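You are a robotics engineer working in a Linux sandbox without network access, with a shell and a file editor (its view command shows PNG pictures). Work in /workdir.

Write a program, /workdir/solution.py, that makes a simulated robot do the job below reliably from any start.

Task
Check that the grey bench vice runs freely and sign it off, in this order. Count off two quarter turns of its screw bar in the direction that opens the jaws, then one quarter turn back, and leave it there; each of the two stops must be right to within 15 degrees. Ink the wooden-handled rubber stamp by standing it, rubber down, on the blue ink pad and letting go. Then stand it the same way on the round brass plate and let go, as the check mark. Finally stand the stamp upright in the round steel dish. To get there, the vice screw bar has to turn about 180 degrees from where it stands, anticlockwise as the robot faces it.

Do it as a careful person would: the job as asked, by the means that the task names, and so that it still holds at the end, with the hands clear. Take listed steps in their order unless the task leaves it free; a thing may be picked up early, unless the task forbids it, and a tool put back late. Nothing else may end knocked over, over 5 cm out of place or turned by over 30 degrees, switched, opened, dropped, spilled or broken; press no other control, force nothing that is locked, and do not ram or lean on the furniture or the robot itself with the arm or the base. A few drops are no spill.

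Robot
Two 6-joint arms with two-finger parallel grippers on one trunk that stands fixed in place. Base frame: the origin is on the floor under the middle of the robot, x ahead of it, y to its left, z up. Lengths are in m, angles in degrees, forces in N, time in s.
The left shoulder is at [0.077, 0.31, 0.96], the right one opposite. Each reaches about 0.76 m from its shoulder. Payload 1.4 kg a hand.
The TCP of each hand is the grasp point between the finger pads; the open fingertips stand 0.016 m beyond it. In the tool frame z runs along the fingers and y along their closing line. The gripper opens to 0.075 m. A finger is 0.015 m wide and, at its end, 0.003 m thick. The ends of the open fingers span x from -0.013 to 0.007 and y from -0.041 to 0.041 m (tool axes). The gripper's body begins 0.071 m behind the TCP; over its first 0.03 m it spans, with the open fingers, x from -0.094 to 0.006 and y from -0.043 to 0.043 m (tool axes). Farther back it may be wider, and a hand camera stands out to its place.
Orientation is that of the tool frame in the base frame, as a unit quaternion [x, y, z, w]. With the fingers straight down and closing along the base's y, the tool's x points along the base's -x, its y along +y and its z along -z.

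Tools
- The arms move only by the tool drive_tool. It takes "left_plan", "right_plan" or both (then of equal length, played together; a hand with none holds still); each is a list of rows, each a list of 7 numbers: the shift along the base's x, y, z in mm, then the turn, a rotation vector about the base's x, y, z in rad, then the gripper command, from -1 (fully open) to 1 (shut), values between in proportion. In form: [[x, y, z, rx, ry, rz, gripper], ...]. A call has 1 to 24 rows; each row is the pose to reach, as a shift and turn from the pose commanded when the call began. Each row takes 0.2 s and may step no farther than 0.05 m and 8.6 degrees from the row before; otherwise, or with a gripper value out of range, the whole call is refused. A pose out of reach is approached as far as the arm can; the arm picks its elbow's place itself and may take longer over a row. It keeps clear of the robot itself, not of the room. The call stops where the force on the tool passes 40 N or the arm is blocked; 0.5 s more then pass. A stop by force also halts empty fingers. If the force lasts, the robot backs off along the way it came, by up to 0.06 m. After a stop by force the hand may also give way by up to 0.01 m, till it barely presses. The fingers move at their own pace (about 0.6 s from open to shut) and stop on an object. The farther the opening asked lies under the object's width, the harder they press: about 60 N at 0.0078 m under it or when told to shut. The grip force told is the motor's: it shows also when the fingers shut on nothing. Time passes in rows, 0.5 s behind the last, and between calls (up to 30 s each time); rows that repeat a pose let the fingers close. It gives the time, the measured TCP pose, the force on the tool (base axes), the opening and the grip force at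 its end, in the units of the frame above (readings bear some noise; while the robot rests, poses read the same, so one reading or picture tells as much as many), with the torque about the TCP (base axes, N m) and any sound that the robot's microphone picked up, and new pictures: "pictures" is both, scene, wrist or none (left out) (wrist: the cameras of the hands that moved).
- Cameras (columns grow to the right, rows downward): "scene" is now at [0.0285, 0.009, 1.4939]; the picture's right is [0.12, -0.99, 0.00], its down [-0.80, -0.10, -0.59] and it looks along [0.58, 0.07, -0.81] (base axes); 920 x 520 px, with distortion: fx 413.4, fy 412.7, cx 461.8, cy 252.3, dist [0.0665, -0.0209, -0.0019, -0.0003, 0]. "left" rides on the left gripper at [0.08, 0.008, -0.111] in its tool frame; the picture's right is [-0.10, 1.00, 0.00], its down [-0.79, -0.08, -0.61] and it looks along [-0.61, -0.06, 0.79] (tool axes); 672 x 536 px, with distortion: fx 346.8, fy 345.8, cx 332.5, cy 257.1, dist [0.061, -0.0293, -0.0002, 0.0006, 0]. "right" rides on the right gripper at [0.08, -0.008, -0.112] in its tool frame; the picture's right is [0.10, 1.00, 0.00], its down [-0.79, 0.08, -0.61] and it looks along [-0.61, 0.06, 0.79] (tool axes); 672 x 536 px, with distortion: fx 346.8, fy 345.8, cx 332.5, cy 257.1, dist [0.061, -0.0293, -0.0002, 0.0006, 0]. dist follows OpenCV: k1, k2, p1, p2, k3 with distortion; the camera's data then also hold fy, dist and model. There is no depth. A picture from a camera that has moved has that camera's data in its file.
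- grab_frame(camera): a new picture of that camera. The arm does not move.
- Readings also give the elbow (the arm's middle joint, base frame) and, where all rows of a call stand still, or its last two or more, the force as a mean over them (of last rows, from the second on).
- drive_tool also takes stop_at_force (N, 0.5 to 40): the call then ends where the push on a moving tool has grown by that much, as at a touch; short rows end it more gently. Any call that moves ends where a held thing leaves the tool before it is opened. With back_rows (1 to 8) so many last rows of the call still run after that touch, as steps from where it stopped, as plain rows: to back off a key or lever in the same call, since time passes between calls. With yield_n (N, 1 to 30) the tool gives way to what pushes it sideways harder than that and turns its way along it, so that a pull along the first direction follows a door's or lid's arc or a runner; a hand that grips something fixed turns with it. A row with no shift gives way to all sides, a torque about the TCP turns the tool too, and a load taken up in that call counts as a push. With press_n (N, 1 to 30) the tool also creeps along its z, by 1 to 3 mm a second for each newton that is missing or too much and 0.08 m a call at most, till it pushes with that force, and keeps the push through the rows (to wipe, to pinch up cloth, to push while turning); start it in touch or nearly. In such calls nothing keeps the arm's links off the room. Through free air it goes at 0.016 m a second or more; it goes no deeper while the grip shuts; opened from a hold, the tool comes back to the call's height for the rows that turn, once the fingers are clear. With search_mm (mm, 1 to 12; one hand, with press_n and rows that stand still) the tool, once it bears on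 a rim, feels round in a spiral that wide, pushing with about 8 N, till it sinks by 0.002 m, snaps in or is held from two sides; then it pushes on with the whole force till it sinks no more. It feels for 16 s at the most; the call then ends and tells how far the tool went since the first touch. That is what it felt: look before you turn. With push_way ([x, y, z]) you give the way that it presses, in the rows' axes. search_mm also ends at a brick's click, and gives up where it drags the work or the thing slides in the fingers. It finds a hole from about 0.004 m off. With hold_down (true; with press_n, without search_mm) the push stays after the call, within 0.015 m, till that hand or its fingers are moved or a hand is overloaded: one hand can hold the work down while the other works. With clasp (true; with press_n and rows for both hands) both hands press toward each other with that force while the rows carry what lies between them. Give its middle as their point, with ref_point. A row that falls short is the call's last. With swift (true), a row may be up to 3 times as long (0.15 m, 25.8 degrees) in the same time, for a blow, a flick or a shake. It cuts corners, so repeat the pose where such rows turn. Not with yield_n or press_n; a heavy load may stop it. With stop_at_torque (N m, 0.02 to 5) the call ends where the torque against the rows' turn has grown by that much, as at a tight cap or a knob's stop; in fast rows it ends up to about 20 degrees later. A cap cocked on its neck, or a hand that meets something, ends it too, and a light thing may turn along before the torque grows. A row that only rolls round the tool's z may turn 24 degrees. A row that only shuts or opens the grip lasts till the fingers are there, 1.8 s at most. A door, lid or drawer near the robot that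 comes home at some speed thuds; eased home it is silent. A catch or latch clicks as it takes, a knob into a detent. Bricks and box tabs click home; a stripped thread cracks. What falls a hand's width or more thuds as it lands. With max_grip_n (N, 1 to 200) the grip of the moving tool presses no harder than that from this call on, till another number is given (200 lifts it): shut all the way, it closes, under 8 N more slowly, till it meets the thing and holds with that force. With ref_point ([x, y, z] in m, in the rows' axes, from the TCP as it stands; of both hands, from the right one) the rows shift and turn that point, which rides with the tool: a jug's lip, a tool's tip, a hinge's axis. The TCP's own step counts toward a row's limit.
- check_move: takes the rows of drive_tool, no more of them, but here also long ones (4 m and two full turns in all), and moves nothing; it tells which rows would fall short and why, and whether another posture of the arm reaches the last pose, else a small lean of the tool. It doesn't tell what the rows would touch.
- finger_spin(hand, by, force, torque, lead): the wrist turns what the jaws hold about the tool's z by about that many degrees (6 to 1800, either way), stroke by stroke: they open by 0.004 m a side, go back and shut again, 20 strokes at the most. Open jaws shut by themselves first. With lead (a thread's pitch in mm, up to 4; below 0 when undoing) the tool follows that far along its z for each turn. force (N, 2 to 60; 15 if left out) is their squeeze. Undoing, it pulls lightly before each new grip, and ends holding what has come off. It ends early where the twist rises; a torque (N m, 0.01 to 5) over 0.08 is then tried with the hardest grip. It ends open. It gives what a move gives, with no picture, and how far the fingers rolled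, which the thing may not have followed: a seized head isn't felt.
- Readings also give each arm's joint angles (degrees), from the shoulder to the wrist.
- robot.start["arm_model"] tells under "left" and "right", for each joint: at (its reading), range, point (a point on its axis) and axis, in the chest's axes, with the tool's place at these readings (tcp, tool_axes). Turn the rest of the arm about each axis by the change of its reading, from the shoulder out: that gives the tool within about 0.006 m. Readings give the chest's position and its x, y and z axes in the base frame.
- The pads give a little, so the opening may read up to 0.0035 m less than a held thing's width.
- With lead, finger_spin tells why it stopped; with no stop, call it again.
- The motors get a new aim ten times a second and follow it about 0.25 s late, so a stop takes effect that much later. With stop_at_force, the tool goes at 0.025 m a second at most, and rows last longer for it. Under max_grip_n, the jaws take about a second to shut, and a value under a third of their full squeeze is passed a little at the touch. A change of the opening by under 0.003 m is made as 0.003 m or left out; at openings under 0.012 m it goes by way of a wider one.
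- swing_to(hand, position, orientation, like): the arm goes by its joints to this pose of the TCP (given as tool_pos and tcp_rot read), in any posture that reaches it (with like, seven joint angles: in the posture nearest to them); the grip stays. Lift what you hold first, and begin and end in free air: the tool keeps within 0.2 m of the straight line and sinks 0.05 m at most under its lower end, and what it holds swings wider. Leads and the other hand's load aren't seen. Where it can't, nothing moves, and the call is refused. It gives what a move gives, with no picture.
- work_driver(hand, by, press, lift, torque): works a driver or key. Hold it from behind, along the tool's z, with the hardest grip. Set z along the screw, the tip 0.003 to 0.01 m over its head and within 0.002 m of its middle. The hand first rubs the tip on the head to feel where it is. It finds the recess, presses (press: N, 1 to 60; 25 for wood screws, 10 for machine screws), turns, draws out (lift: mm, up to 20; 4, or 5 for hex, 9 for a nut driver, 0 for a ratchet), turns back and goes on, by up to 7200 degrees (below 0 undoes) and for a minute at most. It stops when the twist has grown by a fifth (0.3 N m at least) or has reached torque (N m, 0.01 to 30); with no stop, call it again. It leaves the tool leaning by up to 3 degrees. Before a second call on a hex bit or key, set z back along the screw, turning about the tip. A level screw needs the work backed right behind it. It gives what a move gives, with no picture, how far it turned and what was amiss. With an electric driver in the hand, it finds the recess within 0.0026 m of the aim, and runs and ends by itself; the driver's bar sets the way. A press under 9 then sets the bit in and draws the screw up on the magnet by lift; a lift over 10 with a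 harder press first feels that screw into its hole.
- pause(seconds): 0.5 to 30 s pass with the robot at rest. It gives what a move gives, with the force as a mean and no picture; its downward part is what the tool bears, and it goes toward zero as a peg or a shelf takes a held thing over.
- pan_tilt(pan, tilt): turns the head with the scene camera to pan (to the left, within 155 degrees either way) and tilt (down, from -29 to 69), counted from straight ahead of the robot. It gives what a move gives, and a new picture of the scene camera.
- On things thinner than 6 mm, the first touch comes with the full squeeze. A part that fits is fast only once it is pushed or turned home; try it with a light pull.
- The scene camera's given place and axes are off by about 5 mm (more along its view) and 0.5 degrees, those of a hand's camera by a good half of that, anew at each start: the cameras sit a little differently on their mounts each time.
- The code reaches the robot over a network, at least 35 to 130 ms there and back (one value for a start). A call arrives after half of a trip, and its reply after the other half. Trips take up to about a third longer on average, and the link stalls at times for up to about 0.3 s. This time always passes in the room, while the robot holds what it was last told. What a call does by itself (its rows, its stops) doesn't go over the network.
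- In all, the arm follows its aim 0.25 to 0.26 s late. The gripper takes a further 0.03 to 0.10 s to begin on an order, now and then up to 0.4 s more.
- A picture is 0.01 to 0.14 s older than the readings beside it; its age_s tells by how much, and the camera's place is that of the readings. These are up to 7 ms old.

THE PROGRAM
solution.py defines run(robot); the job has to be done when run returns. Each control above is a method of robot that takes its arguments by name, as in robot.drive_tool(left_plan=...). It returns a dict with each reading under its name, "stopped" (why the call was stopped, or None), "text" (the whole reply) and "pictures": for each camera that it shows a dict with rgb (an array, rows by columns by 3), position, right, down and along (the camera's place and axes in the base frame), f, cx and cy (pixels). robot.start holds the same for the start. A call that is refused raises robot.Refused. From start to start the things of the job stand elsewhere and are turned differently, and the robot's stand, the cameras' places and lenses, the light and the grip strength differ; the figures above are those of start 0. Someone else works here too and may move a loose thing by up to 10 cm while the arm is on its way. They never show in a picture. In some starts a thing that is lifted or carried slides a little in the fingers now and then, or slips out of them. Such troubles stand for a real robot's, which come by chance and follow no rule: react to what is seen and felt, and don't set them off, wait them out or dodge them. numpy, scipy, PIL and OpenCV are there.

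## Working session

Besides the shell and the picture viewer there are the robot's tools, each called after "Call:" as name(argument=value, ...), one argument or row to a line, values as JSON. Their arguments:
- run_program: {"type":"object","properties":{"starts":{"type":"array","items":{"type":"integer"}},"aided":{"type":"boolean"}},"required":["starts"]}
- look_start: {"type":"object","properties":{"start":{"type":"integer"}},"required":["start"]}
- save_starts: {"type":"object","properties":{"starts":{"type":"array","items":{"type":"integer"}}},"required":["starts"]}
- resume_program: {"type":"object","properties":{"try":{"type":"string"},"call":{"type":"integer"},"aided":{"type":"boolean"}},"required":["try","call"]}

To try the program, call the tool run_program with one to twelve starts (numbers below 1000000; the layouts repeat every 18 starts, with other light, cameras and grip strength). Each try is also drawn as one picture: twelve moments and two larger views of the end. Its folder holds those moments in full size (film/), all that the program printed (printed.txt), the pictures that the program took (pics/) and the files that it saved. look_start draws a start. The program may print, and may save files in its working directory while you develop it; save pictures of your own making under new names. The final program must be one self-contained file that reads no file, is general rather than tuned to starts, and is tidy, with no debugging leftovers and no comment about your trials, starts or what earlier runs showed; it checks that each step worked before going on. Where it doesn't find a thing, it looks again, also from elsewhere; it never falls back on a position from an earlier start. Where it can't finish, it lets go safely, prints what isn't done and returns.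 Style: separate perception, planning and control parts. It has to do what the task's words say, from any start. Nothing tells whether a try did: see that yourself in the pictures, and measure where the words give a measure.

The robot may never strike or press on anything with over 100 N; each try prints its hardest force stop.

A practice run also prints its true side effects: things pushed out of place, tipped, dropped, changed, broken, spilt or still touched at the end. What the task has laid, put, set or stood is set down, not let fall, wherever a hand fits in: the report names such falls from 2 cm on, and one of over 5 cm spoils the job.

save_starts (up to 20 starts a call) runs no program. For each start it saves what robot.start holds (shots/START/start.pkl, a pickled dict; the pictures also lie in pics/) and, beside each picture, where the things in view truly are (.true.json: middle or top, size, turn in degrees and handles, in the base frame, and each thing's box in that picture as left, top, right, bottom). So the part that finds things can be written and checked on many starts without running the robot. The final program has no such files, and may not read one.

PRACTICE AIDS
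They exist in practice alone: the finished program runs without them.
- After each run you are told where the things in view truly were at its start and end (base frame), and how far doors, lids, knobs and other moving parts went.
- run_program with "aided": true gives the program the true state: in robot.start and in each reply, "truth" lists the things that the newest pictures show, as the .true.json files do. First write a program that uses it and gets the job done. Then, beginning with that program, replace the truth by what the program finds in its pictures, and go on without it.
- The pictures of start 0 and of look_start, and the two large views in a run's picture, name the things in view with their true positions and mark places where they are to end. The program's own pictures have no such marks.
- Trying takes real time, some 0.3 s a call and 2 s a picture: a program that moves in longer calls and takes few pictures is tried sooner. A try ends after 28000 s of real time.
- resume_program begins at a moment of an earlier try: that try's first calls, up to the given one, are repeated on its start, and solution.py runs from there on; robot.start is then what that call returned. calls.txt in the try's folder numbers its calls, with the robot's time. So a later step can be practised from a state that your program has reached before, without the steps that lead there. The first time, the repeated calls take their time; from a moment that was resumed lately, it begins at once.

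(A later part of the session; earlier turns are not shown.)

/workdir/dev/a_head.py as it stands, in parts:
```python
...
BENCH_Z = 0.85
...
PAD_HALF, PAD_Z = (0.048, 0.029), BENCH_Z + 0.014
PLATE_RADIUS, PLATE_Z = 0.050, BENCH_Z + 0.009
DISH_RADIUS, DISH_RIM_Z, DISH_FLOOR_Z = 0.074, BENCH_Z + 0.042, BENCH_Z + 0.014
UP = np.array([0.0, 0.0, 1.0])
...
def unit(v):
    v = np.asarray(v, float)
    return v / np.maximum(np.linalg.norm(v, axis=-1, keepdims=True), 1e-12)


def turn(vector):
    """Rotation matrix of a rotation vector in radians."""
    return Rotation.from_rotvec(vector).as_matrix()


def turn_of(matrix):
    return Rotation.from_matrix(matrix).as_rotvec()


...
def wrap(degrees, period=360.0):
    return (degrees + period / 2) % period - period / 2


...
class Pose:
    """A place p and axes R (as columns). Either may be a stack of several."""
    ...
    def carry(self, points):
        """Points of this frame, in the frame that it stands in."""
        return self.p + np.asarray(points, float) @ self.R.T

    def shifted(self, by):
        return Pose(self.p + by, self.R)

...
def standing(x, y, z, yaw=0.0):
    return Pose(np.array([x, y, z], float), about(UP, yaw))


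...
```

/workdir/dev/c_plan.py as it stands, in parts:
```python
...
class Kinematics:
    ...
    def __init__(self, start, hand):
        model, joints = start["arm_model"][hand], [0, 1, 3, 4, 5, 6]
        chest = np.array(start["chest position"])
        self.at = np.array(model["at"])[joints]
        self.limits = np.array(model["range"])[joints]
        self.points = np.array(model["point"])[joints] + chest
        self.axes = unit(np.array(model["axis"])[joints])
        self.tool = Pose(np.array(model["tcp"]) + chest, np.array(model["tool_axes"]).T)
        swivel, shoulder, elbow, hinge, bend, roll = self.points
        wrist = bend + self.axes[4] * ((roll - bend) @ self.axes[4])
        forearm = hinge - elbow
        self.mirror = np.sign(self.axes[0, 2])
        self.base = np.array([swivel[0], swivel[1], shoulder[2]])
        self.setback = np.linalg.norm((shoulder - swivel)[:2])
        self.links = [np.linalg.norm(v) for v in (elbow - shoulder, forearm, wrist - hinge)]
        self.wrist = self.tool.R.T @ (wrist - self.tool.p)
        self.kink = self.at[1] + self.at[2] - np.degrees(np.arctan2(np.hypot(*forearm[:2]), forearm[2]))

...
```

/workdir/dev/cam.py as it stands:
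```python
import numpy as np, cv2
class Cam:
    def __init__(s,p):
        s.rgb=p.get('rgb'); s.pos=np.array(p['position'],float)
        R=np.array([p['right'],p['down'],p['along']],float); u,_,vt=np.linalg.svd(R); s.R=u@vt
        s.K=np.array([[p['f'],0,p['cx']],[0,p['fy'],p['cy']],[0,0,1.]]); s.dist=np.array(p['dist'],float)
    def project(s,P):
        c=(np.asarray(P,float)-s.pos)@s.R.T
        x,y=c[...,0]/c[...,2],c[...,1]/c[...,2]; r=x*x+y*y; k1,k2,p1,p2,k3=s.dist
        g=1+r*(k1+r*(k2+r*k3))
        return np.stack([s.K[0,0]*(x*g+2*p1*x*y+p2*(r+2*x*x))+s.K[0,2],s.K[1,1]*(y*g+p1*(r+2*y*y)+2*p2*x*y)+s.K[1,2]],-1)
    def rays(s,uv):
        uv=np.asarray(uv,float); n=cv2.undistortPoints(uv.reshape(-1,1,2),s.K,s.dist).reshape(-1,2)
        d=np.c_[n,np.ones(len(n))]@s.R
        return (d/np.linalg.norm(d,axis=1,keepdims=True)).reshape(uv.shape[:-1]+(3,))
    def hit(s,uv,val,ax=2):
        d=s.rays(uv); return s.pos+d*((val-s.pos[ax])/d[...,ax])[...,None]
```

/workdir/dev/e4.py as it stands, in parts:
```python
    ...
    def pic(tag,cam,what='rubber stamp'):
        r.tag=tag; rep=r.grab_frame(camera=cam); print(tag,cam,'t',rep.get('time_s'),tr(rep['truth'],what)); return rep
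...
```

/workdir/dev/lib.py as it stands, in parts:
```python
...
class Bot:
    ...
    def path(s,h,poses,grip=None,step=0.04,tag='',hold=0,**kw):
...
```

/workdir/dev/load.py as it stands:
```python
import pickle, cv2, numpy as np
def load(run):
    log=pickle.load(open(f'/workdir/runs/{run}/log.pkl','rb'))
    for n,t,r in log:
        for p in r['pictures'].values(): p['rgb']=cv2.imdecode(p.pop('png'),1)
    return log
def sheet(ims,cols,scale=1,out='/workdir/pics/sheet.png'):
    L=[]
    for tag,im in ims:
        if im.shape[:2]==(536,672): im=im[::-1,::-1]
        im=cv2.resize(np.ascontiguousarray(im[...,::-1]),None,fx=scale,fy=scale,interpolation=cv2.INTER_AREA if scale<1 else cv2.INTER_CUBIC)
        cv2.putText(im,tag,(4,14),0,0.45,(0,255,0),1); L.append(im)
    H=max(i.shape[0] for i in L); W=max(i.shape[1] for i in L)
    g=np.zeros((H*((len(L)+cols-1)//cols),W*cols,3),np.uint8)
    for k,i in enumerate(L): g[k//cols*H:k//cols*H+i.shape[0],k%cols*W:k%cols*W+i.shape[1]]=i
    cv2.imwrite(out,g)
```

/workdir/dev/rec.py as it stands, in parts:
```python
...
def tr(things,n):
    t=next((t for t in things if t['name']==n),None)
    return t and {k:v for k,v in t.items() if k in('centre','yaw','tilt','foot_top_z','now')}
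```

View /workdir/pics/sheet.png

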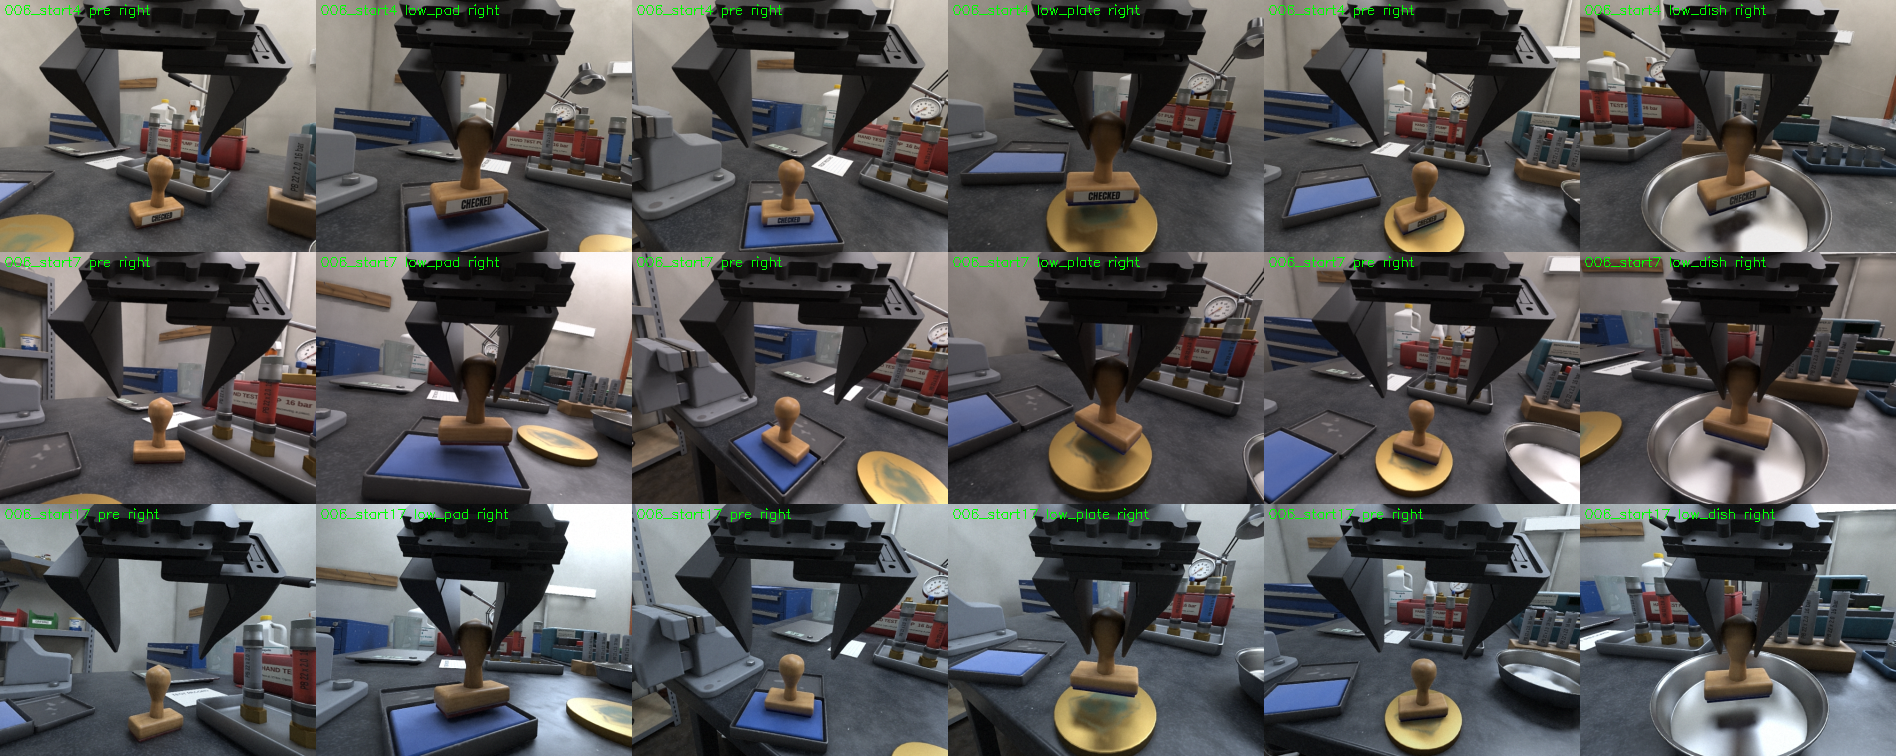

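```bash
cd /workdir && cat > dev/data.py <<'E'
import sys,pickle,json,glob,os; sys.path.insert(0,'/workdir/dev')
from load import *
def items(runs=None):
    """(name, tag, camera, picture, truth, last readings)"""
    for run in runs or sorted(os.path.basename(os.path.dirname(p)) for p in glob.glob('/workdir/runs/*/log.pkl') if '/00[234]' not in p and os.path.basename(os.path.dirname(p))>='005'):
        last=None
        for i,(n,t,r) in enumerate(load(run)):
            if 'left_tool_pos' in r: last=r
            for c,p in r['pictures'].items():
                yield f'{run}#{i}',t,c,p,r.get('truth'),last
def shots(starts):
    for s in starts:
        r=pickle.load(open(f'/workdir/shots/{s}/start.pkl','rb'))
        j=json.load(open(glob.glob(f'/workdir/shots/{s}/pics/*scene*.true.json')[0]))
        yield f'shot{s}','start','scene',r['pictures']['scene'],(j if isinstance(j,list) else j.get('things',j)),r
E
python3 - <<'E'
import sys; sys.path.insert(0,'/workdir/dev')
from data import *
for it in shots([0]):
    for t in it[4]: print(t)
print()
for it in items(['006_start4']):
    if it[1]=='low_dish':
        for t in it[4]:
            if 'stamp' in t['name'] or 'dish' in t['name']: print(t)
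E
nproc; free -g | head -2; python3 -c "import cv2,numpy,scipy;print(cv2.__version__,numpy.__version__,scipy.__version__)"; python3 -c "import matplotlib; print(matplotlib.__version__)"
```

```text
{'name': 'vice screw bar', 'centre': [0.375, 0.26, 0.896], 'handles': [[0.373, 0.26, 0.896]], 'moves': 'turns', 'axis': [-1.0, 0.0, 0.0], 'pivot': [0.391, 0.26, 0.896], 'now': 0.0, 'shut_open': [0.0, 200.0], 'box': [289, 269, 386, 293]}
{'name': 'rubber stamp', 'centre': [0.65, -0.152, 0.889], 'size': [0.062, 0.032, 0.078], 'yaw': 17.0, 'tilt': 0, 'foot_top_z': [0.85, 0.928], 'handles': [[0.65, -0.152, 0.911]], 'box': [562, 174, 588, 214]}
{'name': 'ink pad', 'top': [0.553, 0.05, 0.864], 'size': [0.096, 0.058], 'yaw': -89.0}
{'name': 'brass blanking plate', 'centre': [0.532, -0.162, 0.854], 'size': [0.1, 0.1, 0.009], 'yaw': -84.0, 'tilt': 0, 'foot_top_z': [0.85, 0.859], 'box': [553, 226, 607, 270]}
{'name': 'steel parts dish', 'centre': [0.573, -0.347, 0.871], 'size': [0.15, 0.146, 0.042], 'yaw': 150.0, 'tilt': 0, 'foot_top_z': [0.85, 0.892], 'box': [643, 197, 698, 236]}
{'name': 'vice jaw', 'centre': [0.45, 0.26, 0.92], 'moves': 'slides', 'axis': [-1.0, 0.0, 0.0], 'now': 0.0, 'shut_open': [0.0, 0.08], 'box': [292, 191, 384, 280]}
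{'name': 'pipe stub', 'centre': [0.765, -0.29, 0.913], 'size': [0.022, 0.022, 0.11], 'yaw': -90.0, 'tilt': 0, 'foot_top_z': [0.858, 0.968], 'box': [634, 122, 661, 162]}
{'name': 'pipe stub', 'centre': [0.765, -0.33, 0.913], 'size': [0.022, 0.022, 0.11], 'yaw': -105.0, 'tilt': 0, 'foot_top_z': [0.858, 0.968], 'box': [653, 123, 683, 164]}
{'name': 'pipe stand', 'centre': [0.765, -0.35, 0.867], 'size': [0.17, 0.056, 0.035], 'yaw': -90.0, 'tilt': 0, 'foot_top_z': [0.85, 0.885], 'box': [622, 148, 698, 183]}
{'name': 'pipe stub', 'centre': [0.765, -0.37, 0.913], 'size': [0.022, 0.022, 0.11], 'yaw': -120.0, 'tilt': 0, 'foot_top_z': [0.858, 0.968], 'box': [673, 124, 704, 165]}
{'name': 'pipe stub', 'centre': [0.765, -0.41, 0.913], 'size': [0.022, 0.022, 0.11], 'yaw': -135.0, 'tilt': 0, 'foot_top_z': [0.858, 0.968], 'box': [693, 126, 726, 166]}
{'name': 'ink pad', 'centre': [0.589, 0.051, 0.858], 'size': [0.11, 0.144, 0.016], 'yaw': -89.0, 'tilt': 0, 'foot_top_z': [0.85, 0.866], 'box': [442, 186, 502, 246]}
{'name': 'stop end', 'centre': [0.763, -0.503, 0.873], 'size': [0.026, 0.026, 0.038], 'yaw': -90.0, 'tilt': 0, 'foot_top_z': [0.854, 0.891]}
{'name': 'blue test piece', 'centre': [0.8, -0.16, 0.921], 'size': [0.031, 0.027, 0.134], 'yaw': -50.0, 'tilt': 0, 'foot_top_z': [0.854, 0.988], 'box': [568, 98, 596, 159]}
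{'name': 'stop end', 'centre': [0.766, -0.541, 0.873], 'size': [0.026, 0.026, 0.038], 'yaw': -50.0, 'tilt': 0, 'foot_top_z': [0.854, 0.891]}

{'name': 'rubber stamp', 'centre': [0.612, -0.401, 0.915], 'size': [0.062, 0.032, 0.078], 'yaw': -61.0, 'tilt': 2, 'foot_top_z': [0.875, 0.954], 'handles': [[0.613, -0.402, 0.936]]}
{'name': 'steel parts dish', 'centre': [0.612, -0.404, 0.871], 'size': [0.15, 0.146, 0.042], 'yaw': -167.0, 'tilt': 0, 'foot_top_z': [0.85, 0.892]}
2
               total        used        free      shared  buff/cache   available
Mem:               3           0           3           0           0           3
4.12.0 2.3.5 1.16.1Traceback (most recent call last):
  File "<string>", line 1, in <module>
    import matplotlib; print(matplotlib.__version__)
    ^^^^^^^^^^^^^^^^^
ModuleNotFoundError: No module named 'matplotlib'
```

```bash
cd /workdir && cat > dev/t8.py <<'E'
import sys; sys.path.insert(0,'dev')
from data import *
from cam import Cam
def chroma(rgb):
    g=np.log(cv2.GaussianBlur(rgb.astype(np.float32),(0,0),0.7)+10)
    ab=np.dstack([g[...,0]-g[...,1],g[...,1]-g[...,2]]); L=rgb.mean(-1)
    m=(L>50)&(L<220); w=np.median(ab[m],0)
    for k in range(2): w=np.median(ab[m&(np.linalg.norm(ab-w,axis=-1)<0.15)],0)
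    return ab-w,w,L
def stats(name,tag,c,p,T):
    ab,w,L=chroma(p['rgb']); C=Cam(p); out=f'{name:16s}{tag:11s}{c:6s} wb {w.round(2)}'
    for n,key,rad in(('rubber stamp','handles',0.016),('brass blanking plate','centre',0.05),('ink pad','top',0.03)):
        t=next((t for t in T if t['name']==n and key in t),None)
        if not t: continue
        P=np.array(t[key]).reshape(-1)
        if n=='rubber stamp': P=P-[0,0,0.02]; rad=0.025
        uv=C.project(P); r=rad*p['f']/np.linalg.norm(P-C.pos)
        yy,xx=np.mgrid[:L.shape[0],:L.shape[1]]; m=(np.hypot(xx-uv[0],yy-uv[1])<r)&(np.linalg.norm(ab,axis=-1)>0.3)
        if m.sum()<20: continue
        h=np.degrees(np.arctan2(ab[m][:,1],ab[m][:,0])); s=np.linalg.norm(ab[m],axis=-1)
        out+=f' | {n[:5]} h {np.percentile(h,[15,50,85]).round().astype(int)} s {np.percentile(s,[50,90]).round(2)} L {np.median(L[m]):.0f}'
    print(out)
for it in shots(range(18)): stats(*it[:5])
seen=set()
for it in items():
    if it[1] in('pre','hover_plate','hover_pad') and (it[0].split('#')[0],it[1]) not in seen:
        seen.add((it[0].split('#')[0],it[1])); stats(*it[:5])
E
python3 dev/t8.py
```

```text
shot0           start      scene  wb [0.09 0.03] | rubbe h [54 56 58] s [0.47 0.57] L 118 | brass h [74 80 91] s [0.37 0.45] L 202 | ink p h [-127 -125 -123] s [0.55 0.59] L 132
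shot1           start      scene  wb [ 0.01 -0.04] | rubbe h [53 54 55] s [0.42 0.52] L 100 | brass h [73 77 86] s [0.37 0.48] L 206 | ink p h [-125 -124 -123] s [0.58 0.6 ] L 118
shot2           start      scene  wb [ 0.04 -0.02] | rubbe h [53 55 57] s [0.48 0.57] L 96 | brass h [62 80 89] s [0.37 0.55] L 208 | ink p h [-127 -126 -124] s [0.56 0.59] L 134
shot3           start      scene  wb [0.02 0.  ] | rubbe h [52 55 56] s [0.43 0.56] L 98 | brass h [73 79 91] s [0.39 0.48] L 207 | ink p h [-126 -125 -124] s [0.58 0.61] L 121
shot4           start      scene  wb [-0.01 -0.04] | rubbe h [52 55 57] s [0.47 0.55] L 99 | brass h [71 75 83] s [0.41 0.51] L 195 | ink p h [-126 -125 -123] s [0.56 0.58] L 126
shot5           start      scene  wb [ 0.04 -0.01] | rubbe h [53 55 56] s [0.45 0.55] L 88 | brass h [70 73 79] s [0.41 0.51] L 169 | ink p h [-123 -122 -121] s [0.53 0.57] L 117
shot6           start      scene  wb [-0.03 -0.07] | rubbe h [52 54 55] s [0.4  0.51] L 93 | brass h [70 74 84] s [0.39 0.5 ] L 202 | ink p h [-127 -125 -124] s [0.61 0.64] L 129
shot7           start      scene  wb [ 0.04 -0.01] | rubbe h [52 55 57] s [0.42 0.54] L 91 | brass h [72 77 84] s [0.39 0.5 ] L 185 | ink p h [-127 -126 -124] s [0.61 0.64] L 97
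shot8           start      scene  wb [ 0.02 -0.04] | rubbe h [53 55 57] s [0.46 0.57] L 100 | brass h [72 76 85] s [0.41 0.5 ] L 201 | ink p h [-128 -126 -123] s [0.6  0.64] L 110
shot9           start      scene  wb [0.04 0.02] | rubbe h [53 55 57] s [0.45 0.55] L 109 | brass h [71 76 84] s [0.41 0.56] L 194 | ink p h [-126 -125 -123] s [0.58 0.61] L 111
shot10          start      scene  wb [ 0.02 -0.06] | rubbe h [52 54 55] s [0.43 0.52] L 107 | brass h [72 79 88] s [0.39 0.49] L 210 | ink p h [-126 -125 -123] s [0.59 0.62] L 114
shot11          start      scene  wb [0.04 0.  ] | rubbe h [52 54 56] s [0.42 0.54] L 103 | brass h [71 76 89] s [0.38 0.5 ] L 194 | ink p h [-126 -125 -122] s [0.57 0.6 ] L 116
shot12          start      scene  wb [0.04 0.02] | rubbe h [53 55 57] s [0.43 0.55] L 110 | brass h [72 81 86] s [0.35 0.41] L 211 | ink p h [-126 -125 -123] s [0.54 0.57] L 138
shot13          start      scene  wb [0.06 0.04] | rubbe h [54 56 57] s [0.44 0.55] L 104 | brass h [72 78 91] s [0.37 0.5 ] L 192 | ink p h [-127 -125 -123] s [0.6  0.63] L 112
shot14          start      scene  wb [0.06 0.01] | rubbe h [54 55 57] s [0.44 0.56] L 98 | brass h [73 79 93] s [0.36 0.5 ] L 196 | ink p h [-124 -123 -121] s [0.52 0.55] L 121
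shot15          start      scene  wb [0.03 0.  ] | rubbe h [53 55 56] s [0.44 0.54] L 106 | brass h [71 76 86] s [0.4  0.52] L 200 | ink p h [-126 -125 -122] s [0.56 0.6 ] L 116
shot16          start      scene  wb [ 0.05 -0.02] | rubbe h [54 55 56] s [0.44 0.53] L 126 | brass h [74 84 97] s [0.39 0.49] L 211 | ink p h [-127 -125 -124] s [0.59 0.62] L 121
shot17          start      scene  wb [-0.02 -0.05] | rubbe h [52 55 56] s [0.43 0.53] L 122 | brass h [79 85 87] s [0.35 0.43] L 229 | ink p h [-128 -127 -125] s [0.61 0.64] L 127
005_start0#31   pre        right  wb [0.03 0.02] | rubbe h [52 54 56] s [0.54 0.61] L 51
005_start0#39   hover_pad  right  wb [0.04 0.03] | rubbe h [52 54 55] s [0.51 0.56] L 61 | ink p h [-116 -115 -113] s [0.4  0.44] L 94
005_start0#70   hover_plateright  wb [0.04 0.03] | rubbe h [52 54 56] s [0.52 0.58] L 40 | brass h [56 71 73] s [0.49 0.56] L 119 | ink p h [-115 -114 -114] s [0.33 0.35] L 116
005_start5#34   pre        right  wb [0.04 0.03] | rubbe h [-3 51 55] s [0.47 0.72] L 62
005_start5#73   hover_pad  left   wb [0.04 0.01] | rubbe h [ 4 52 56] s [0.49 0.69] L 38 | ink p h [-115 -113   53] s [0.41 0.46] L 74
005_start5#98   hover_plateleft   wb [0.04 0.01] | rubbe h [49 52 55] s [0.48 0.56] L 40 | brass h [49 67 70] s [0.42 0.5 ] L 118 | ink p h [-114 -113 -111] s [0.32 0.33] L 158
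006_start12#31  pre        right  wb [ 0.05 -0.02] | rubbe h [52 55 58] s [0.47 0.63] L 130
006_start12#70  hover_pad  left   wb [0.09 0.05] | rubbe h [49 53 55] s [0.46 0.52] L 57 | brass h [63 67 69] s [0.51 0.57] L 56 | ink p h [-121 -120   27] s [0.47 0.51] L 142
006_start12#99  hover_plateleft   wb [0.1  0.05] | rubbe h [52 55 57] s [0.46 0.54] L 53 | brass h [-69  58 107] s [0.35 0.5 ] L 81
006_start17#32  pre        right  wb [-0.06 -0.05] | rubbe h [51 54 56] s [0.49 0.53] L 69
006_start17#41  hover_pad  right  wb [-0.06 -0.05] | rubbe h [46 52 57] s [0.47 0.55] L 36 | brass h [67 71 73] s [0.31 0.62] L 184 | ink p h [-118 -116 -114] s [0.42 0.46] L 73
006_start17#67  hover_plateright  wb [-0.07 -0.07] | rubbe h [52 55 58] s [0.51 0.59] L 43 | brass h [69 70 73] s [0.54 0.58] L 141 | ink p h [-120 -118 -117] s [0.34 0.37] L 155
006_start2#31   pre        right  wb [0. 0.] | rubbe h [52 54 57] s [0.5  0.56] L 91
006_start2#69   hover_pad  right  wb [-0.   -0.01] | rubbe h [52 55 57] s [0.49 0.55] L 67 | ink p h [-121 -119 -118] s [0.47 0.51] L 120
006_start2#96   hover_plateright  wb [0. 0.] | rubbe h [52 55 57] s [0.51 0.56] L 46 | brass h [68 70 74] s [0.53 0.59] L 143 | ink p h [-115 -114 -113] s [0.3  0.31] L 185
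006_start4#31   pre        right  wb [0.02 0.01] | rubbe h [53 55 57] s [0.52 0.58] L 70 | brass h [70 73 80] s [0.41 0.53] L 127
006_start4#40   hover_pad  right  wb [0.03 0.03] | rubbe h [50 54 56] s [0.49 0.54] L 39 | ink p h [-118 -116 -115] s [0.44 0.49] L 89
006_start4#68   hover_plateright  wb [0.01 0.01] | rubbe h [52 55 57] s [0.53 0.6 ] L 37 | brass h [57 70 73] s [0.52 0.59] L 108 | ink p h [-118 -117 -116] s [0.34 0.36] L 135
006_start7#31   pre        right  wb [ 0.04 -0.02] | rubbe h [53 55 57] s [0.48 0.53] L 85
006_start7#40   hover_pad  right  wb [ 0.04 -0.02] | rubbe h [50 53 56] s [0.5  0.56] L 41 | brass h [66 68 90] s [0.36 0.67] L 193 | ink p h [-119 -117 -115] s [0.44 0.48] L 82
006_start7#64   hover_plateright  wb [ 0.03 -0.03] | rubbe h [53 55 57] s [0.49 0.6 ] L 69 | brass h [67 70 71] s [0.55 0.58] L 115 | ink p h [-118 -117 -116] s [0.39 0.41] L 118
006_start8#31   pre        right  wb [ 0.03 -0.02] | rubbe h [52 55 56] s [0.5  0.57] L 64
006_start8#40   hover_pad  right  wb [ 0.04 -0.  ] | rubbe h [52 55 57] s [0.5  0.57] L 49 | ink p h [-120 -115   56] s [0.48 0.51] L 71
006_start8#69   hover_plateright  wb [ 0.03 -0.01] | rubbe h [53 55 58] s [0.52 0.6 ] L 42 | brass h [54 70 73] s [0.47 0.58] L 123 | ink p h [-118 -117 -116] s [0.36 0.38] L 136
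```

```bash
cd /workdir && cat > dev/b_see.py <<'E'
# ======================================================================================
# Perception
# ======================================================================================

# Hue and its tolerance in degrees, and the saturation from which a pixel counts in full.
COLOURS = {"wood": (54.0, 11.0, 0.40), "brass": (82.0, 23.0, 0.36), "felt": (-120.0, 30.0, 0.36)}


class View:
    """One picture without its distortion and colour cast, and the edges in it."""

    def __init__(self, picture):
        self.focal, self.middle = np.array([picture["f"], picture["fy"]]), np.array([picture["cx"], picture["cy"]])
        lens = np.array([[picture["f"], 0, picture["cx"]], [0, picture["fy"], picture["cy"]], [0, 0, 1]])
        axes = Rotation.from_matrix(np.column_stack([picture["right"], picture["down"], picture["along"]]))
        self.camera = Pose(np.array(picture["position"], float), axes.as_matrix())
        maps = cv2.initUndistortRectifyMap(lens, np.array(picture["dist"], float), None, lens,
                                           picture["rgb"].shape[1::-1], cv2.CV_32FC1)
        rgb = cv2.remap(picture["rgb"].astype(np.float32), *maps, cv2.INTER_LINEAR, borderMode=cv2.BORDER_REPLICATE)
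        rgb = cv2.GaussianBlur(rgb, (0, 0), 0.7)
        grey, logs = rgb.mean(-1), np.log(rgb + 10)
        tint = (logs[..., 0] - logs[..., 1]) + 1j * (logs[..., 1] - logs[..., 2])
        lit, cast = tint[(grey > 50) & (grey < 220)], 0
        for width in (9.0, 0.15, 0.1):
            plain = lit[np.abs(lit - cast) < width]
            cast = np.median(plain.real) + 1j * np.median(plain.imag) if plain.size else cast
        self.tint = tint - cast
        self.cues = {"light": np.log(grey + 25) / 0.5}
        for name, (hue, tolerance, full) in COLOURS.items():
            off = wrap(np.degrees(np.angle(self.tint)) - hue) / tolerance
            self.cues[name] = np.clip(np.abs(self.tint) / full * 1.5 - 0.5, 0, 1) * np.clip(1.5 - 1.5 * off ** 2, 0, 1)
        self.fields = {}

    def project(self, points):
        local = (points - self.camera.p) @ self.camera.R
        return local[..., :2] / np.maximum(local[..., 2:], 0.01) * self.focal + self.middle

    def pixels(self, length, place):
        """How long something at a place looks."""
        return length * self.focal[0] / max((place - self.camera.p) @ self.camera.R[:, 2], 0.03)

    def shows(self, uv):
        return np.all((uv > 2) & (uv < np.array(self.tint.shape[::-1]) - 3), -1)

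    def edges(self, cue, signed, blur):
        """Edges as complex numbers up to 1 long: their way down the cue, or twice that angle."""
        key = cue, signed, blur
        if key not in self.fields:
            def smooth(image):
                return cv2.GaussianBlur(image.astype(np.float32), (0, 0), blur)

            down, right = np.gradient(smooth(self.cues[cue]) if signed else self.cues[cue])
            slope = -(right + 1j * down)
            if signed:
                slope = slope * 2.5 * np.hypot(blur, 1)
                self.fields[key] = slope / np.maximum(np.abs(slope), np.hypot(np.abs(slope), 0.5) / 1.1)
            else:
                twice = slope ** 2
                self.fields[key] = (smooth(twice.real) + 1j * smooth(twice.imag)) / (smooth(np.abs(twice)) + 0.02 / blur)
        return self.fields[key]
E
cat > dev/t9.py <<'E'
import sys; sys.path.insert(0,'dev')
exec(open('dev/a_head.py').read()); exec(open('dev/b_see.py').read())
from data import *
ims=[]
for it in items(['006_start12','006_start17']):
    if it[1] in('low_plate','low_dish','low_pad') or (it[1]=='pre' and int(it[0].split('#')[1])>80):
        v=View(it[3]); m=np.dstack([v.cues['wood'],v.cues['brass'],v.cues['felt']])
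        ims.append((it[0]+it[1],np.clip(0.35*it[3]['rgb']+200*m,0,255).astype(np.uint8)))
print(len(ims)); sheet(ims[:12],4,0.7)
E
python3 dev/t9.py
```

```text
9
```

View /workdir/pics/sheet.png

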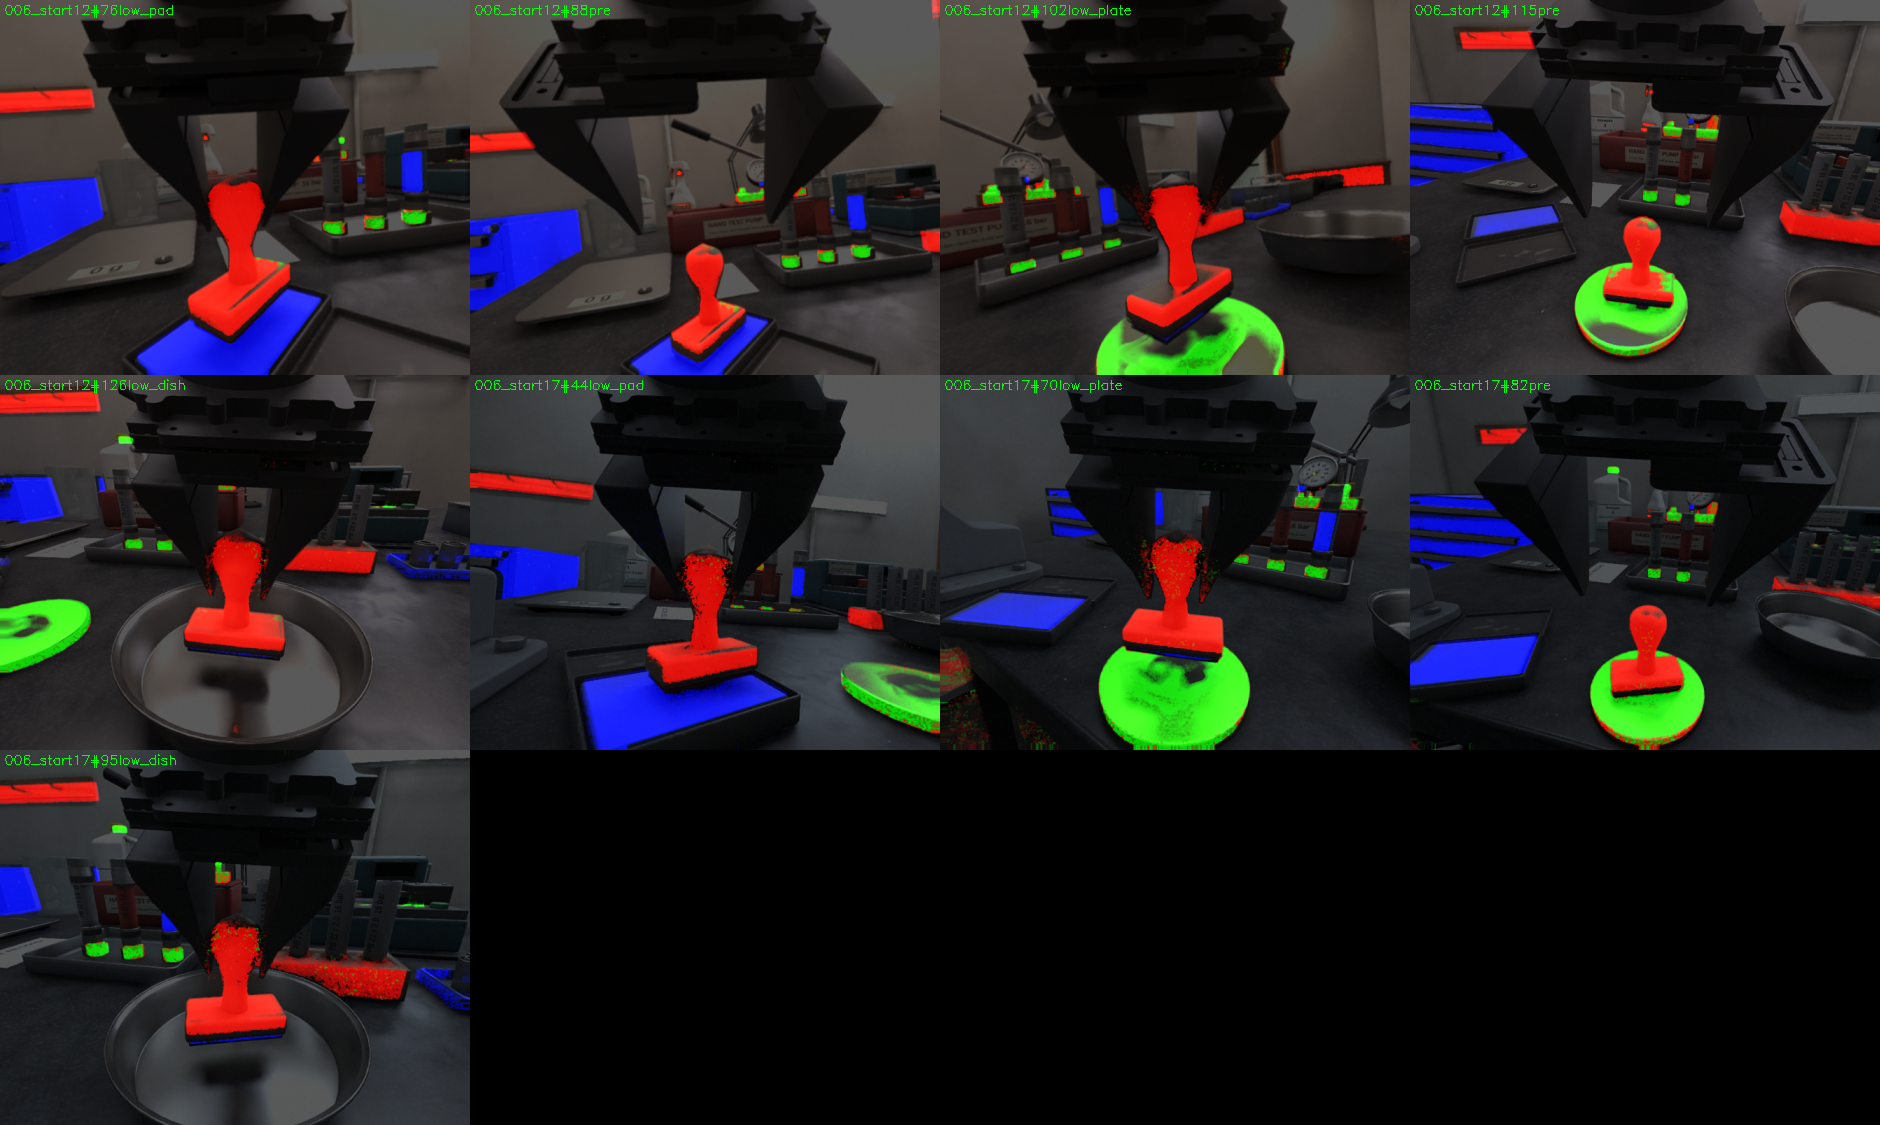

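```bash
cd /workdir && cat > dev/b_see.py <<'E'
# ======================================================================================
# Perception
# ======================================================================================

# Hue and its tolerance in degrees, and the saturation from which a pixel counts in full.
COLOURS = {"wood": (54.0, 11.0, 0.40), "brass": (82.0, 23.0, 0.36), "felt": (-120.0, 30.0, 0.36)}


class View:
    """One picture without its distortion and colour cast, and the edges in it.

    Places and directions in the picture are complex numbers: column + 1j * row.
    """

    def __init__(self, picture):
        self.lens = np.array([[picture["f"], 0, picture["cx"]], [0, picture["fy"], picture["cy"]], [0, 0, 1]])
        axes = Rotation.from_matrix(np.column_stack([picture["right"], picture["down"], picture["along"]]))
        self.camera = Pose(np.array(picture["position"], float), axes.as_matrix())
        height, width = picture["rgb"].shape[:2]
        columns, rows = cv2.initUndistortRectifyMap(self.lens, np.array(picture["dist"], float), None,
                                                    self.lens, (width, height), cv2.CV_32FC1)
        self.valid = (np.abs(columns - width / 2) < width / 2 - 3) & (np.abs(rows - height / 2) < height / 2 - 3)
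        self.valid[[0, -1]] = self.valid[:, [0, -1]] = False
        rgb = cv2.remap(picture["rgb"].astype(np.float32), columns, rows, cv2.INTER_LINEAR, None, cv2.BORDER_REPLICATE)
        rgb = cv2.GaussianBlur(rgb, (0, 0), 0.7)
        self.grey, logs = rgb.mean(-1), np.log(rgb + 10)
        tint = (logs[..., 0] - logs[..., 1]) + 1j * (logs[..., 1] - logs[..., 2])
        self.tint = tint - self.colour_cast(tint)
        self.cues = {"light": 2 * np.log(self.grey + 25)}
        for name, (hue, tolerance, full) in COLOURS.items():
            off = wrap(np.degrees(np.angle(self.tint)) - hue) / tolerance
            self.cues[name] = np.clip(np.abs(self.tint) / full * 1.5 - 0.5, 0, 1) * np.clip(1.5 - 1.5 * off ** 2, 0, 1)
        self.fields = {}

    def colour_cast(self, tint):
        """The tint of the grey bench top."""
        spots = self.project(grid(np.arange(0.42, 0.9, 0.004), np.arange(-0.6, 0.4, 0.004), [BENCH_Z]))
        spots = spots[self.read(self.valid, spots)]
        tints, weights = self.read(tint, spots), np.clip(self.read(self.grey, spots) - 20, 0, 80)
        cast = 0j
        for width in (0.2, 0.12, 0.08, 0.06):
            near = weights * np.exp(-np.abs((tints - cast) / width) ** 2)
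            cast = np.sum(near * tints) / (np.sum(near) + 1e-6)
        return cast

    def project(self, points):
        seen = (points - self.camera.p) @ (self.camera.R @ self.lens.T)
        return (seen[..., 0] + 1j * seen[..., 1]) / np.maximum(seen[..., 2], 0.01)

    def scale(self, place):
        """Pixels to the metre at a place."""
        return self.lens[0, 0] / max((place - self.camera.p) @ self.camera.R[:, 2], 0.05)

    @staticmethod
    def read(image, spots):
        return image[np.clip(spots.imag + 0.5, 0, image.shape[0] - 1).astype(np.int32),
                     np.clip(spots.real + 0.5, 0, image.shape[1] - 1).astype(np.int32)]

    def edges(self, cue, blur, spots, normals):
        """How clearly an edge with these outward normals lies at these spots, from -1 to 1.

        A named cue has to fall outward; the cue None takes any edge or line of brightness.
        """
        blur = max(round(2 * blur) / 2, 0.5)
        if (cue, blur) not in self.fields:
            def smooth(image):
                return cv2.GaussianBlur(image.astype(np.float32), (0, 0), blur)

            down, right = np.gradient(smooth(self.cues[cue]) if cue else self.cues["light"])
            slope = -(right + 1j * down)
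            if cue:
                slope *= 2.5 * np.hypot(blur, 1)
                field = slope / np.hypot(np.abs(slope), 0.5)
            else:
                twice = slope ** 2
                field = (smooth(twice.real) + 1j * smooth(twice.imag)) / (smooth(np.abs(twice)) + 0.02 / blur)
            self.fields[cue, blur] = field * self.valid
        return (self.read(self.fields[cue, blur], spots) * np.conj(normals if cue else normals ** 2)).real


def grid(xs, ys, zs):
    return np.stack(np.meshgrid(xs, ys, zs, indexing="ij"), -1).reshape(-1, 3)


def box(x, y, z):
    return grid(x, y, z).astype(float)


def lathe(profile, axis=2, sides=24):
    """Points of a round body; the profile lists pairs of place along the axis and radius."""
    angles = np.arange(sides) * 2 * np.pi / sides
    rings = [np.column_stack([radius * np.cos(angles), radius * np.sin(angles), np.full(sides, at)])
             for at, radius in profile]
    return np.roll(np.concatenate(rings), axis + 1, axis=1)


@dataclass
class Shape:
    """Convex parts, given by their points, whose joint silhouette stands out by a cue."""
    cue: str
    parts: list

    def outline(self, view, pose, count):
        """Points of the silhouette, in the thing's frame, and its normals in the picture."""
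        rims = []
        for part in self.parts:
            spots = view.project(pose.carry(part))
            order = cv2.convexHull(np.column_stack([spots.real, spots.imag]).astype(np.float32), returnPoints=False)[:, 0]
            sides = np.roll(spots[order], -1) - spots[order]
            rims.append((part[order], spots[order], np.abs(sides), -1j * sides / (np.abs(sides) + 1e-9)))
        step = sum(lengths.sum() for _, _, lengths, _ in rims) / count
        points, normals = [], []
        for index, (corners, _, lengths, outward) in enumerate(rims):
            ends = np.cumsum(lengths)
            at = np.arange(step / 2, ends[-1], step)
            side = np.searchsorted(ends, at)
            share = ((ends[side] - at) / lengths[side])[:, None]
            along = share * corners[side] + (1 - share) * np.roll(corners, -1, 0)[side]
            spots, free = view.project(pose.carry(along)), np.ones(len(at), bool)
            for _, others, _, faces in rims[:index] + rims[index + 1:]:
                free &= ((spots[:, None] + outward[side, None] - others) * np.conj(faces)).real.max(1) > 0
            points.append(along[free])
            normals.append(outward[side][free])
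        return np.concatenate(points), np.concatenate(normals)


@dataclass
class Match:
    pose: Pose
    score: float


def search(view, shapes, poses, shifts, step, keep=1):
    """The best matches among the given poses, each tried at all of the shifts."""
    matches = []
    for pose in poses:
        blur, scores, total = 0.6 * step * view.scale(pose.p), 0.0, 0
        for shape in shapes:
            points, normals = shape.outline(view, pose, 70)
            spots = view.project(pose.carry(points) + shifts[:, None])
            scores, total = scores + view.edges(shape.cue, blur, spots, normals).sum(1), total + len(points)
        matches.append(Match(pose.shifted(shifts[np.argmax(scores)]), scores.max() / total))
    return sorted(matches, key=lambda match: -match.score)[:keep]


def refine(view, shapes, pose, expected, spread, reach):
    """Draw the outlines onto the edges near them.

    The pose is held to the expected one by its spread: x, y, z and the turns about them.
    """
    spread = np.array([*spread[:3], *np.radians(spread[3:])])
    scale, ticks = view.scale(pose.p), np.linspace(-1, 1, 15)
    for width in np.geomspace(max(reach * scale, 3.5), 2.5, 10):
        stiffness = np.diag(spread ** -2.0)
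        pull = stiffness @ np.r_[expected.p - pose.p, turn_of(expected.R @ pose.R.T)]
        clear = []
        for shape in shapes:
            points, normals = shape.outline(view, pose, 220)
            places = pose.carry(points)
            spots = view.project(places)
            found = view.edges(shape.cue, width / 5, spots[:, None] + width * ticks * normals[:, None], normals[:, None])
            votes = np.maximum(found, 0) ** 4 * np.exp(-2 * ticks ** 2) + 1e-9
            offsets = width * (votes @ ticks) / votes.sum(1)
            trust = np.sqrt(votes.max(1)) / (1 + (2.5 * offsets / width) ** 2) / (10 * width)
            nudges = [np.broadcast_to(axis, places.shape) for axis in np.eye(3)] + \
                     [np.cross(axis, places - pose.p) for axis in np.eye(3)]
            slopes = np.array([((view.project(places + 1e-4 * nudge) - spots) * np.conj(normals)).real / 1e-4
                               for nudge in nudges])
            stiffness += (slopes * trust) @ slopes.T
            pull += (slopes * trust) @ offsets
            clear.append(found[:, 3:-3].max(1)[view.read(view.valid, spots)])
        change = np.linalg.solve(stiffness, pull)
        pose = Pose(pose.p + change[:3], turn(change[3:]) @ pose.R)
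    clear = np.concatenate(clear)
    return Match(pose, float(np.maximum(clear, 0).sum() / max(len(clear), 60)))


def rounded_block(half_length, half_width, bottom, top, edge):
    return np.concatenate([box([-half_length + a, half_length - a], [-half_width + b, half_width - b], [bottom + c, top - c])
                           for a, b, c in ((0, edge, edge), (edge, 0, edge), (edge, edge, 0))])


STAMP = [Shape("wood", [rounded_block(0.031, 0.016, 0.005, 0.019, 0.0015),
                        lathe([(0.019, 0.0082), (0.028, 0.0075), (0.036, 0.0071)]),
                        lathe([(0.036, 0.0071), (0.0545, 0.0139), (0.0634, 0.0153), (0.0713, 0.0134), (0.0756, 0.0093), (0.078, 0.002)])])]
PAD = [Shape("felt", [box([-PAD_HALF[0], PAD_HALF[0]], [-PAD_HALF[1], PAD_HALF[1]], [0])])]
PLATE = [Shape("brass", [lathe([(0, PLATE_RADIUS - 0.001), (-0.001, PLATE_RADIUS), (-0.007, PLATE_RADIUS)], sides=48)])]
DISH = [Shape(None, [lathe([(0.027, DISH_RADIUS)], sides=48)]), Shape("light", [lathe([(0, 0.060)], sides=48)])]
E
cat > dev/show.py <<'E'
import numpy as np, cv2
def draw(view,pic,items,crop=None,zoom=1):
    lens=view.lens; im=cv2.undistort(pic['rgb'],lens,np.array(pic['dist'],float))
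    x0,y0,x1,y1=crop or (0,0,im.shape[1],im.shape[0])
    x0=int(np.clip(x0,0,im.shape[1]-(x1-x0))); y0=int(np.clip(y0,0,im.shape[0]-(y1-y0))); 
    if crop: x1=x0+crop[2]-crop[0]; y1=y0+crop[3]-crop[1]
    im=cv2.resize(im[y0:y1,x0:x1],None,fx=zoom,fy=zoom,interpolation=cv2.INTER_CUBIC)
    for shapes,pose,col in items:
        for s in shapes:
            p,n=s.outline(view,pose,160); uv=view.project(pose.carry(p))
            for q in uv:
                if abs(q)<5000: cv2.circle(im,(int((q.real-x0+.5)*zoom*8-4),int((q.imag-y0+.5)*zoom*8-4)),6,col,-1,cv2.LINE_AA,3)
    if pic['rgb'].shape[0]==536 and im.shape[:2]!=(536,672): im=np.ascontiguousarray(im[::-1,::-1])
    return im
def around(view,P,w,h):
    q=view.project(np.asarray(P)); return (int(q.real)-w//2,int(q.imag)-h//2,int(q.real)+w//2,int(q.imag)+h//2)
E
cat > dev/env.py <<'E'
import sys,time; sys.path.insert(0,'/workdir/dev')
for f in('a_head','b_see','c_plan'): exec(open(f'/workdir/dev/{f}.py').read())
from data import *
from show import *
np.set_printoptions(precision=4,suppress=True,linewidth=170)
def truths(T):
    g=lambda n,k='centre':next((t for t in T if t['name']==n and k in t),None); o={}
    t=g('vice screw bar')
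    if t: o['vice']=Pose(np.array(t['handles'][0])); o['angle']=t['now']
    t=g('rubber stamp')
    if t:
        up=unit(np.array(t['handles'][0])-t['centre']) if t['tilt']>8 else UP
        o['stamp']=standing(*(np.array(t['centre'])-0.039*up),t['yaw']); o['tilt']=t['tilt']
    t=g('ink pad','top')
    if t: o['pad']=standing(*t['top'],t['yaw'])
    t=g('brass blanking plate')
    if t: o['plate']=standing(*t['centre'][:2],PLATE_Z)
    t=g('steel parts dish')
    if t: o['dish']=standing(*t['centre'][:2],DISH_FLOOR_Z)
    return o
E
cat > dev/t10.py <<'E'
exec(open('dev/env.py').read())
SH=dict(stamp=STAMP,pad=PAD,plate=PLATE,dish=DISH); ims=[]
sh=grid(np.arange(-.028,.029,.004),np.arange(-.028,.029,.004),np.arange(-.018,.019,.006))
for name,tag,c,p,T,last in items(sys.argv[2].split(',') if len(sys.argv)>2 else None):
    if c=='scene' or not tag.startswith(sys.argv[1]) or tag.endswith('_'): continue
    t0=time.time(); v=View(p); tr=truths(T); tg=tag.split('_')[1]; F={}
    if tg not in tr or 'stamp' not in tr: print('no truth',name,tag); continue
    for n in('stamp',tg):
        m=search(v,SH[n],[tr[n]],sh,.004)[0]
        F[n]=refine(v,SH[n],m.pose,tr[n],(.012,.012,.010,3,3,6),.006)
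    rel=F['stamp'].pose.p-F[tg].pose.p; trel=tr['stamp'].p-tr[tg].p
    print(f"{name:16s}{tag:12s}{c:6s} sc {F['stamp'].score:.2f} {F[tg].score:.2f} off {(1000*(F[tg].pose.p-tr[tg].p)).round()} relerr {(1000*(rel-trel)).round(1)} lean {F['stamp'].pose.lean:.1f} {F[tg].pose.lean:.1f} dyaw {wrap(F['stamp'].pose.yaw-tr['stamp'].yaw):.1f} {wrap(F[tg].pose.yaw-tr[tg].yaw):.1f} t {time.time()-t0:.2f}")
    ims.append((name+tag,draw(v,p,[(SH[n],F[n].pose,col) for n,col in(('stamp',(0,255,0)),(tg,(255,0,255)))],(90,0,590,380))))
sheet(ims[:12],4,0.95)
E
python3 dev/t10.py low
```

```text
005_start0#45   low_pad     right  sc 0.68 0.48 off [-5. -5.  8.] relerr [ 8.7 11.7 -6.5] lean 0.3 0.9 dyaw -0.1 0.2 t 0.34
005_start0#73   low_plate   right  sc 0.75 0.54 off [ 5. -0.  1.] relerr [ 0.9 -0.3 -3.2] lean 1.6 0.4 dyaw -0.1 0.0 t 0.29
005_start0#99   low_dish    right  sc 0.73 0.63 off [ 3. -3.  2.] relerr [ 5.6  0.3 -5.7] lean 0.9 1.7 dyaw -0.2 0.2 t 0.41
005_start5#76   low_pad     left   sc 0.65 0.41 off [-0.  2.  0.] relerr [14.6 -5.  -7.1] lean 1.2 0.2 dyaw -1.2 -0.1 t 0.30
005_start5#104  low_plate   left   sc 0.50 0.56 off [ 7. -2. -1.] relerr [ 7.6 -5.  -0.9] lean 1.3 1.4 dyaw -0.6 0.0 t 0.29
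005_start5#129  low_dish    right  sc 0.49 0.66 off [  5.   0. -15.] relerr [ 5.5 -0.7  1.4] lean 0.8 4.9 dyaw 0.3 -0.0 t 0.42
006_start12#76  low_pad     left   sc 0.65 0.52 off [-10.   5.   0.] relerr [14.7 -1.  -7.9] lean 0.8 0.3 dyaw 0.2 -0.7 t 0.31
006_start12#102 low_plate   left   sc 0.56 0.52 off [-2.  2. -4.] relerr [ 6.9 -4.4 -1.6] lean 0.4 1.8 dyaw -0.8 -0.2 t 0.28
006_start12#126 low_dish    right  sc 0.59 0.62 off [12. -5. 10.] relerr [ 9.2  4.1 -6.6] lean 1.2 5.0 dyaw 1.2 0.2 t 0.38
006_start17#44  low_pad     right  sc 0.71 0.57 off [-1.  7.  8.] relerr [14.7 -3.6 -5.2] lean 3.2 1.3 dyaw 0.9 0.6 t 0.20
006_start17#70  low_plate   right  sc 0.62 0.58 off [ 8.  2. -0.] relerr [ 5.7  4.5 -2. ] lean 2.4 2.2 dyaw -0.7 -0.1 t 0.19
006_start17#95  low_dish    right  sc 0.56 0.59 off [ 5. -3.  2.] relerr [ 7.8  3.7 -5.5] lean 1.1 2.7 dyaw 1.4 0.5 t 0.28
006_start2#72   low_pad     right  sc 0.73 0.64 off [10.  9. -5.] relerr [ 0.7 -5.7  8.9] lean 3.9 5.7 dyaw 3.5 5.2 t 0.31
006_start2#99   low_plate   right  sc 0.60 0.53 off [ 8. -1.  4.] relerr [ 6.3  7.4 -1.9] lean 2.9 3.0 dyaw 2.6 0.2 t 0.32
006_start2#127  low_dish    right  sc 0.56 0.59 off [ 4. -2.  4.] relerr [ 8.8  4.9 -5.6] lean 1.6 3.4 dyaw 3.4 -0.4 t 0.43
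006_start4#44   low_pad     right  sc 0.60 0.56 off [-5. -2.  0.] relerr [10.1  2.2 -5.9] lean 1.6 1.4 dyaw 1.0 0.0 t 0.32
006_start4#72   low_plate   right  sc 0.34 0.54 off [-1.  1. -1.] relerr [8.8 5.  1.8] lean 0.5 1.3 dyaw -1.6 0.2 t 0.21
006_start4#98   low_dish    right  sc 0.50 0.65 off [-1.  0.  0.] relerr [ 7.8 -2.  -7.6] lean 1.0 1.1 dyaw 1.1 -0.5 t 0.27
006_start7#43   low_pad     right  sc 0.68 0.69 off [ 0. 16. 12.] relerr [ 7.3 -6.2 -3.9] lean 1.6 3.5 dyaw -1.8 -4.3 t 0.34
006_start7#70   low_plate   right  sc 0.58 0.64 off [8. 8. 8.] relerr [ 4.6  3.2 -3.8] lean 0.2 3.6 dyaw -1.1 0.5 t 0.29
006_start7#96   low_dish    right  sc 0.53 0.59 off [ 7. -1. 12.] relerr [ 7.3  1.  -6.6] lean 1.2 2.7 dyaw -0.0 0.4 t 0.45
006_start8#46   low_pad     right  sc 0.59 0.48 off [ -3. -16.  -2.] relerr [ 9.8  8.2 -9.6] lean 2.0 2.7 dyaw 0.6 2.6 t 0.32
006_start8#75   low_plate   right  sc 0.57 0.53 off [ -0.  -8. -10.] relerr [ 2.8  1.8 -1.9] lean 1.1 1.0 dyaw -3.3 0.0 t 0.29
006_start8#99   low_dish    right  sc 0.45 0.67 off [-3. -1. -7.] relerr [ 1.7 -0.1 -5. ] lean 1.5 3.1 dyaw 2.1 0.0 t 0.43
```

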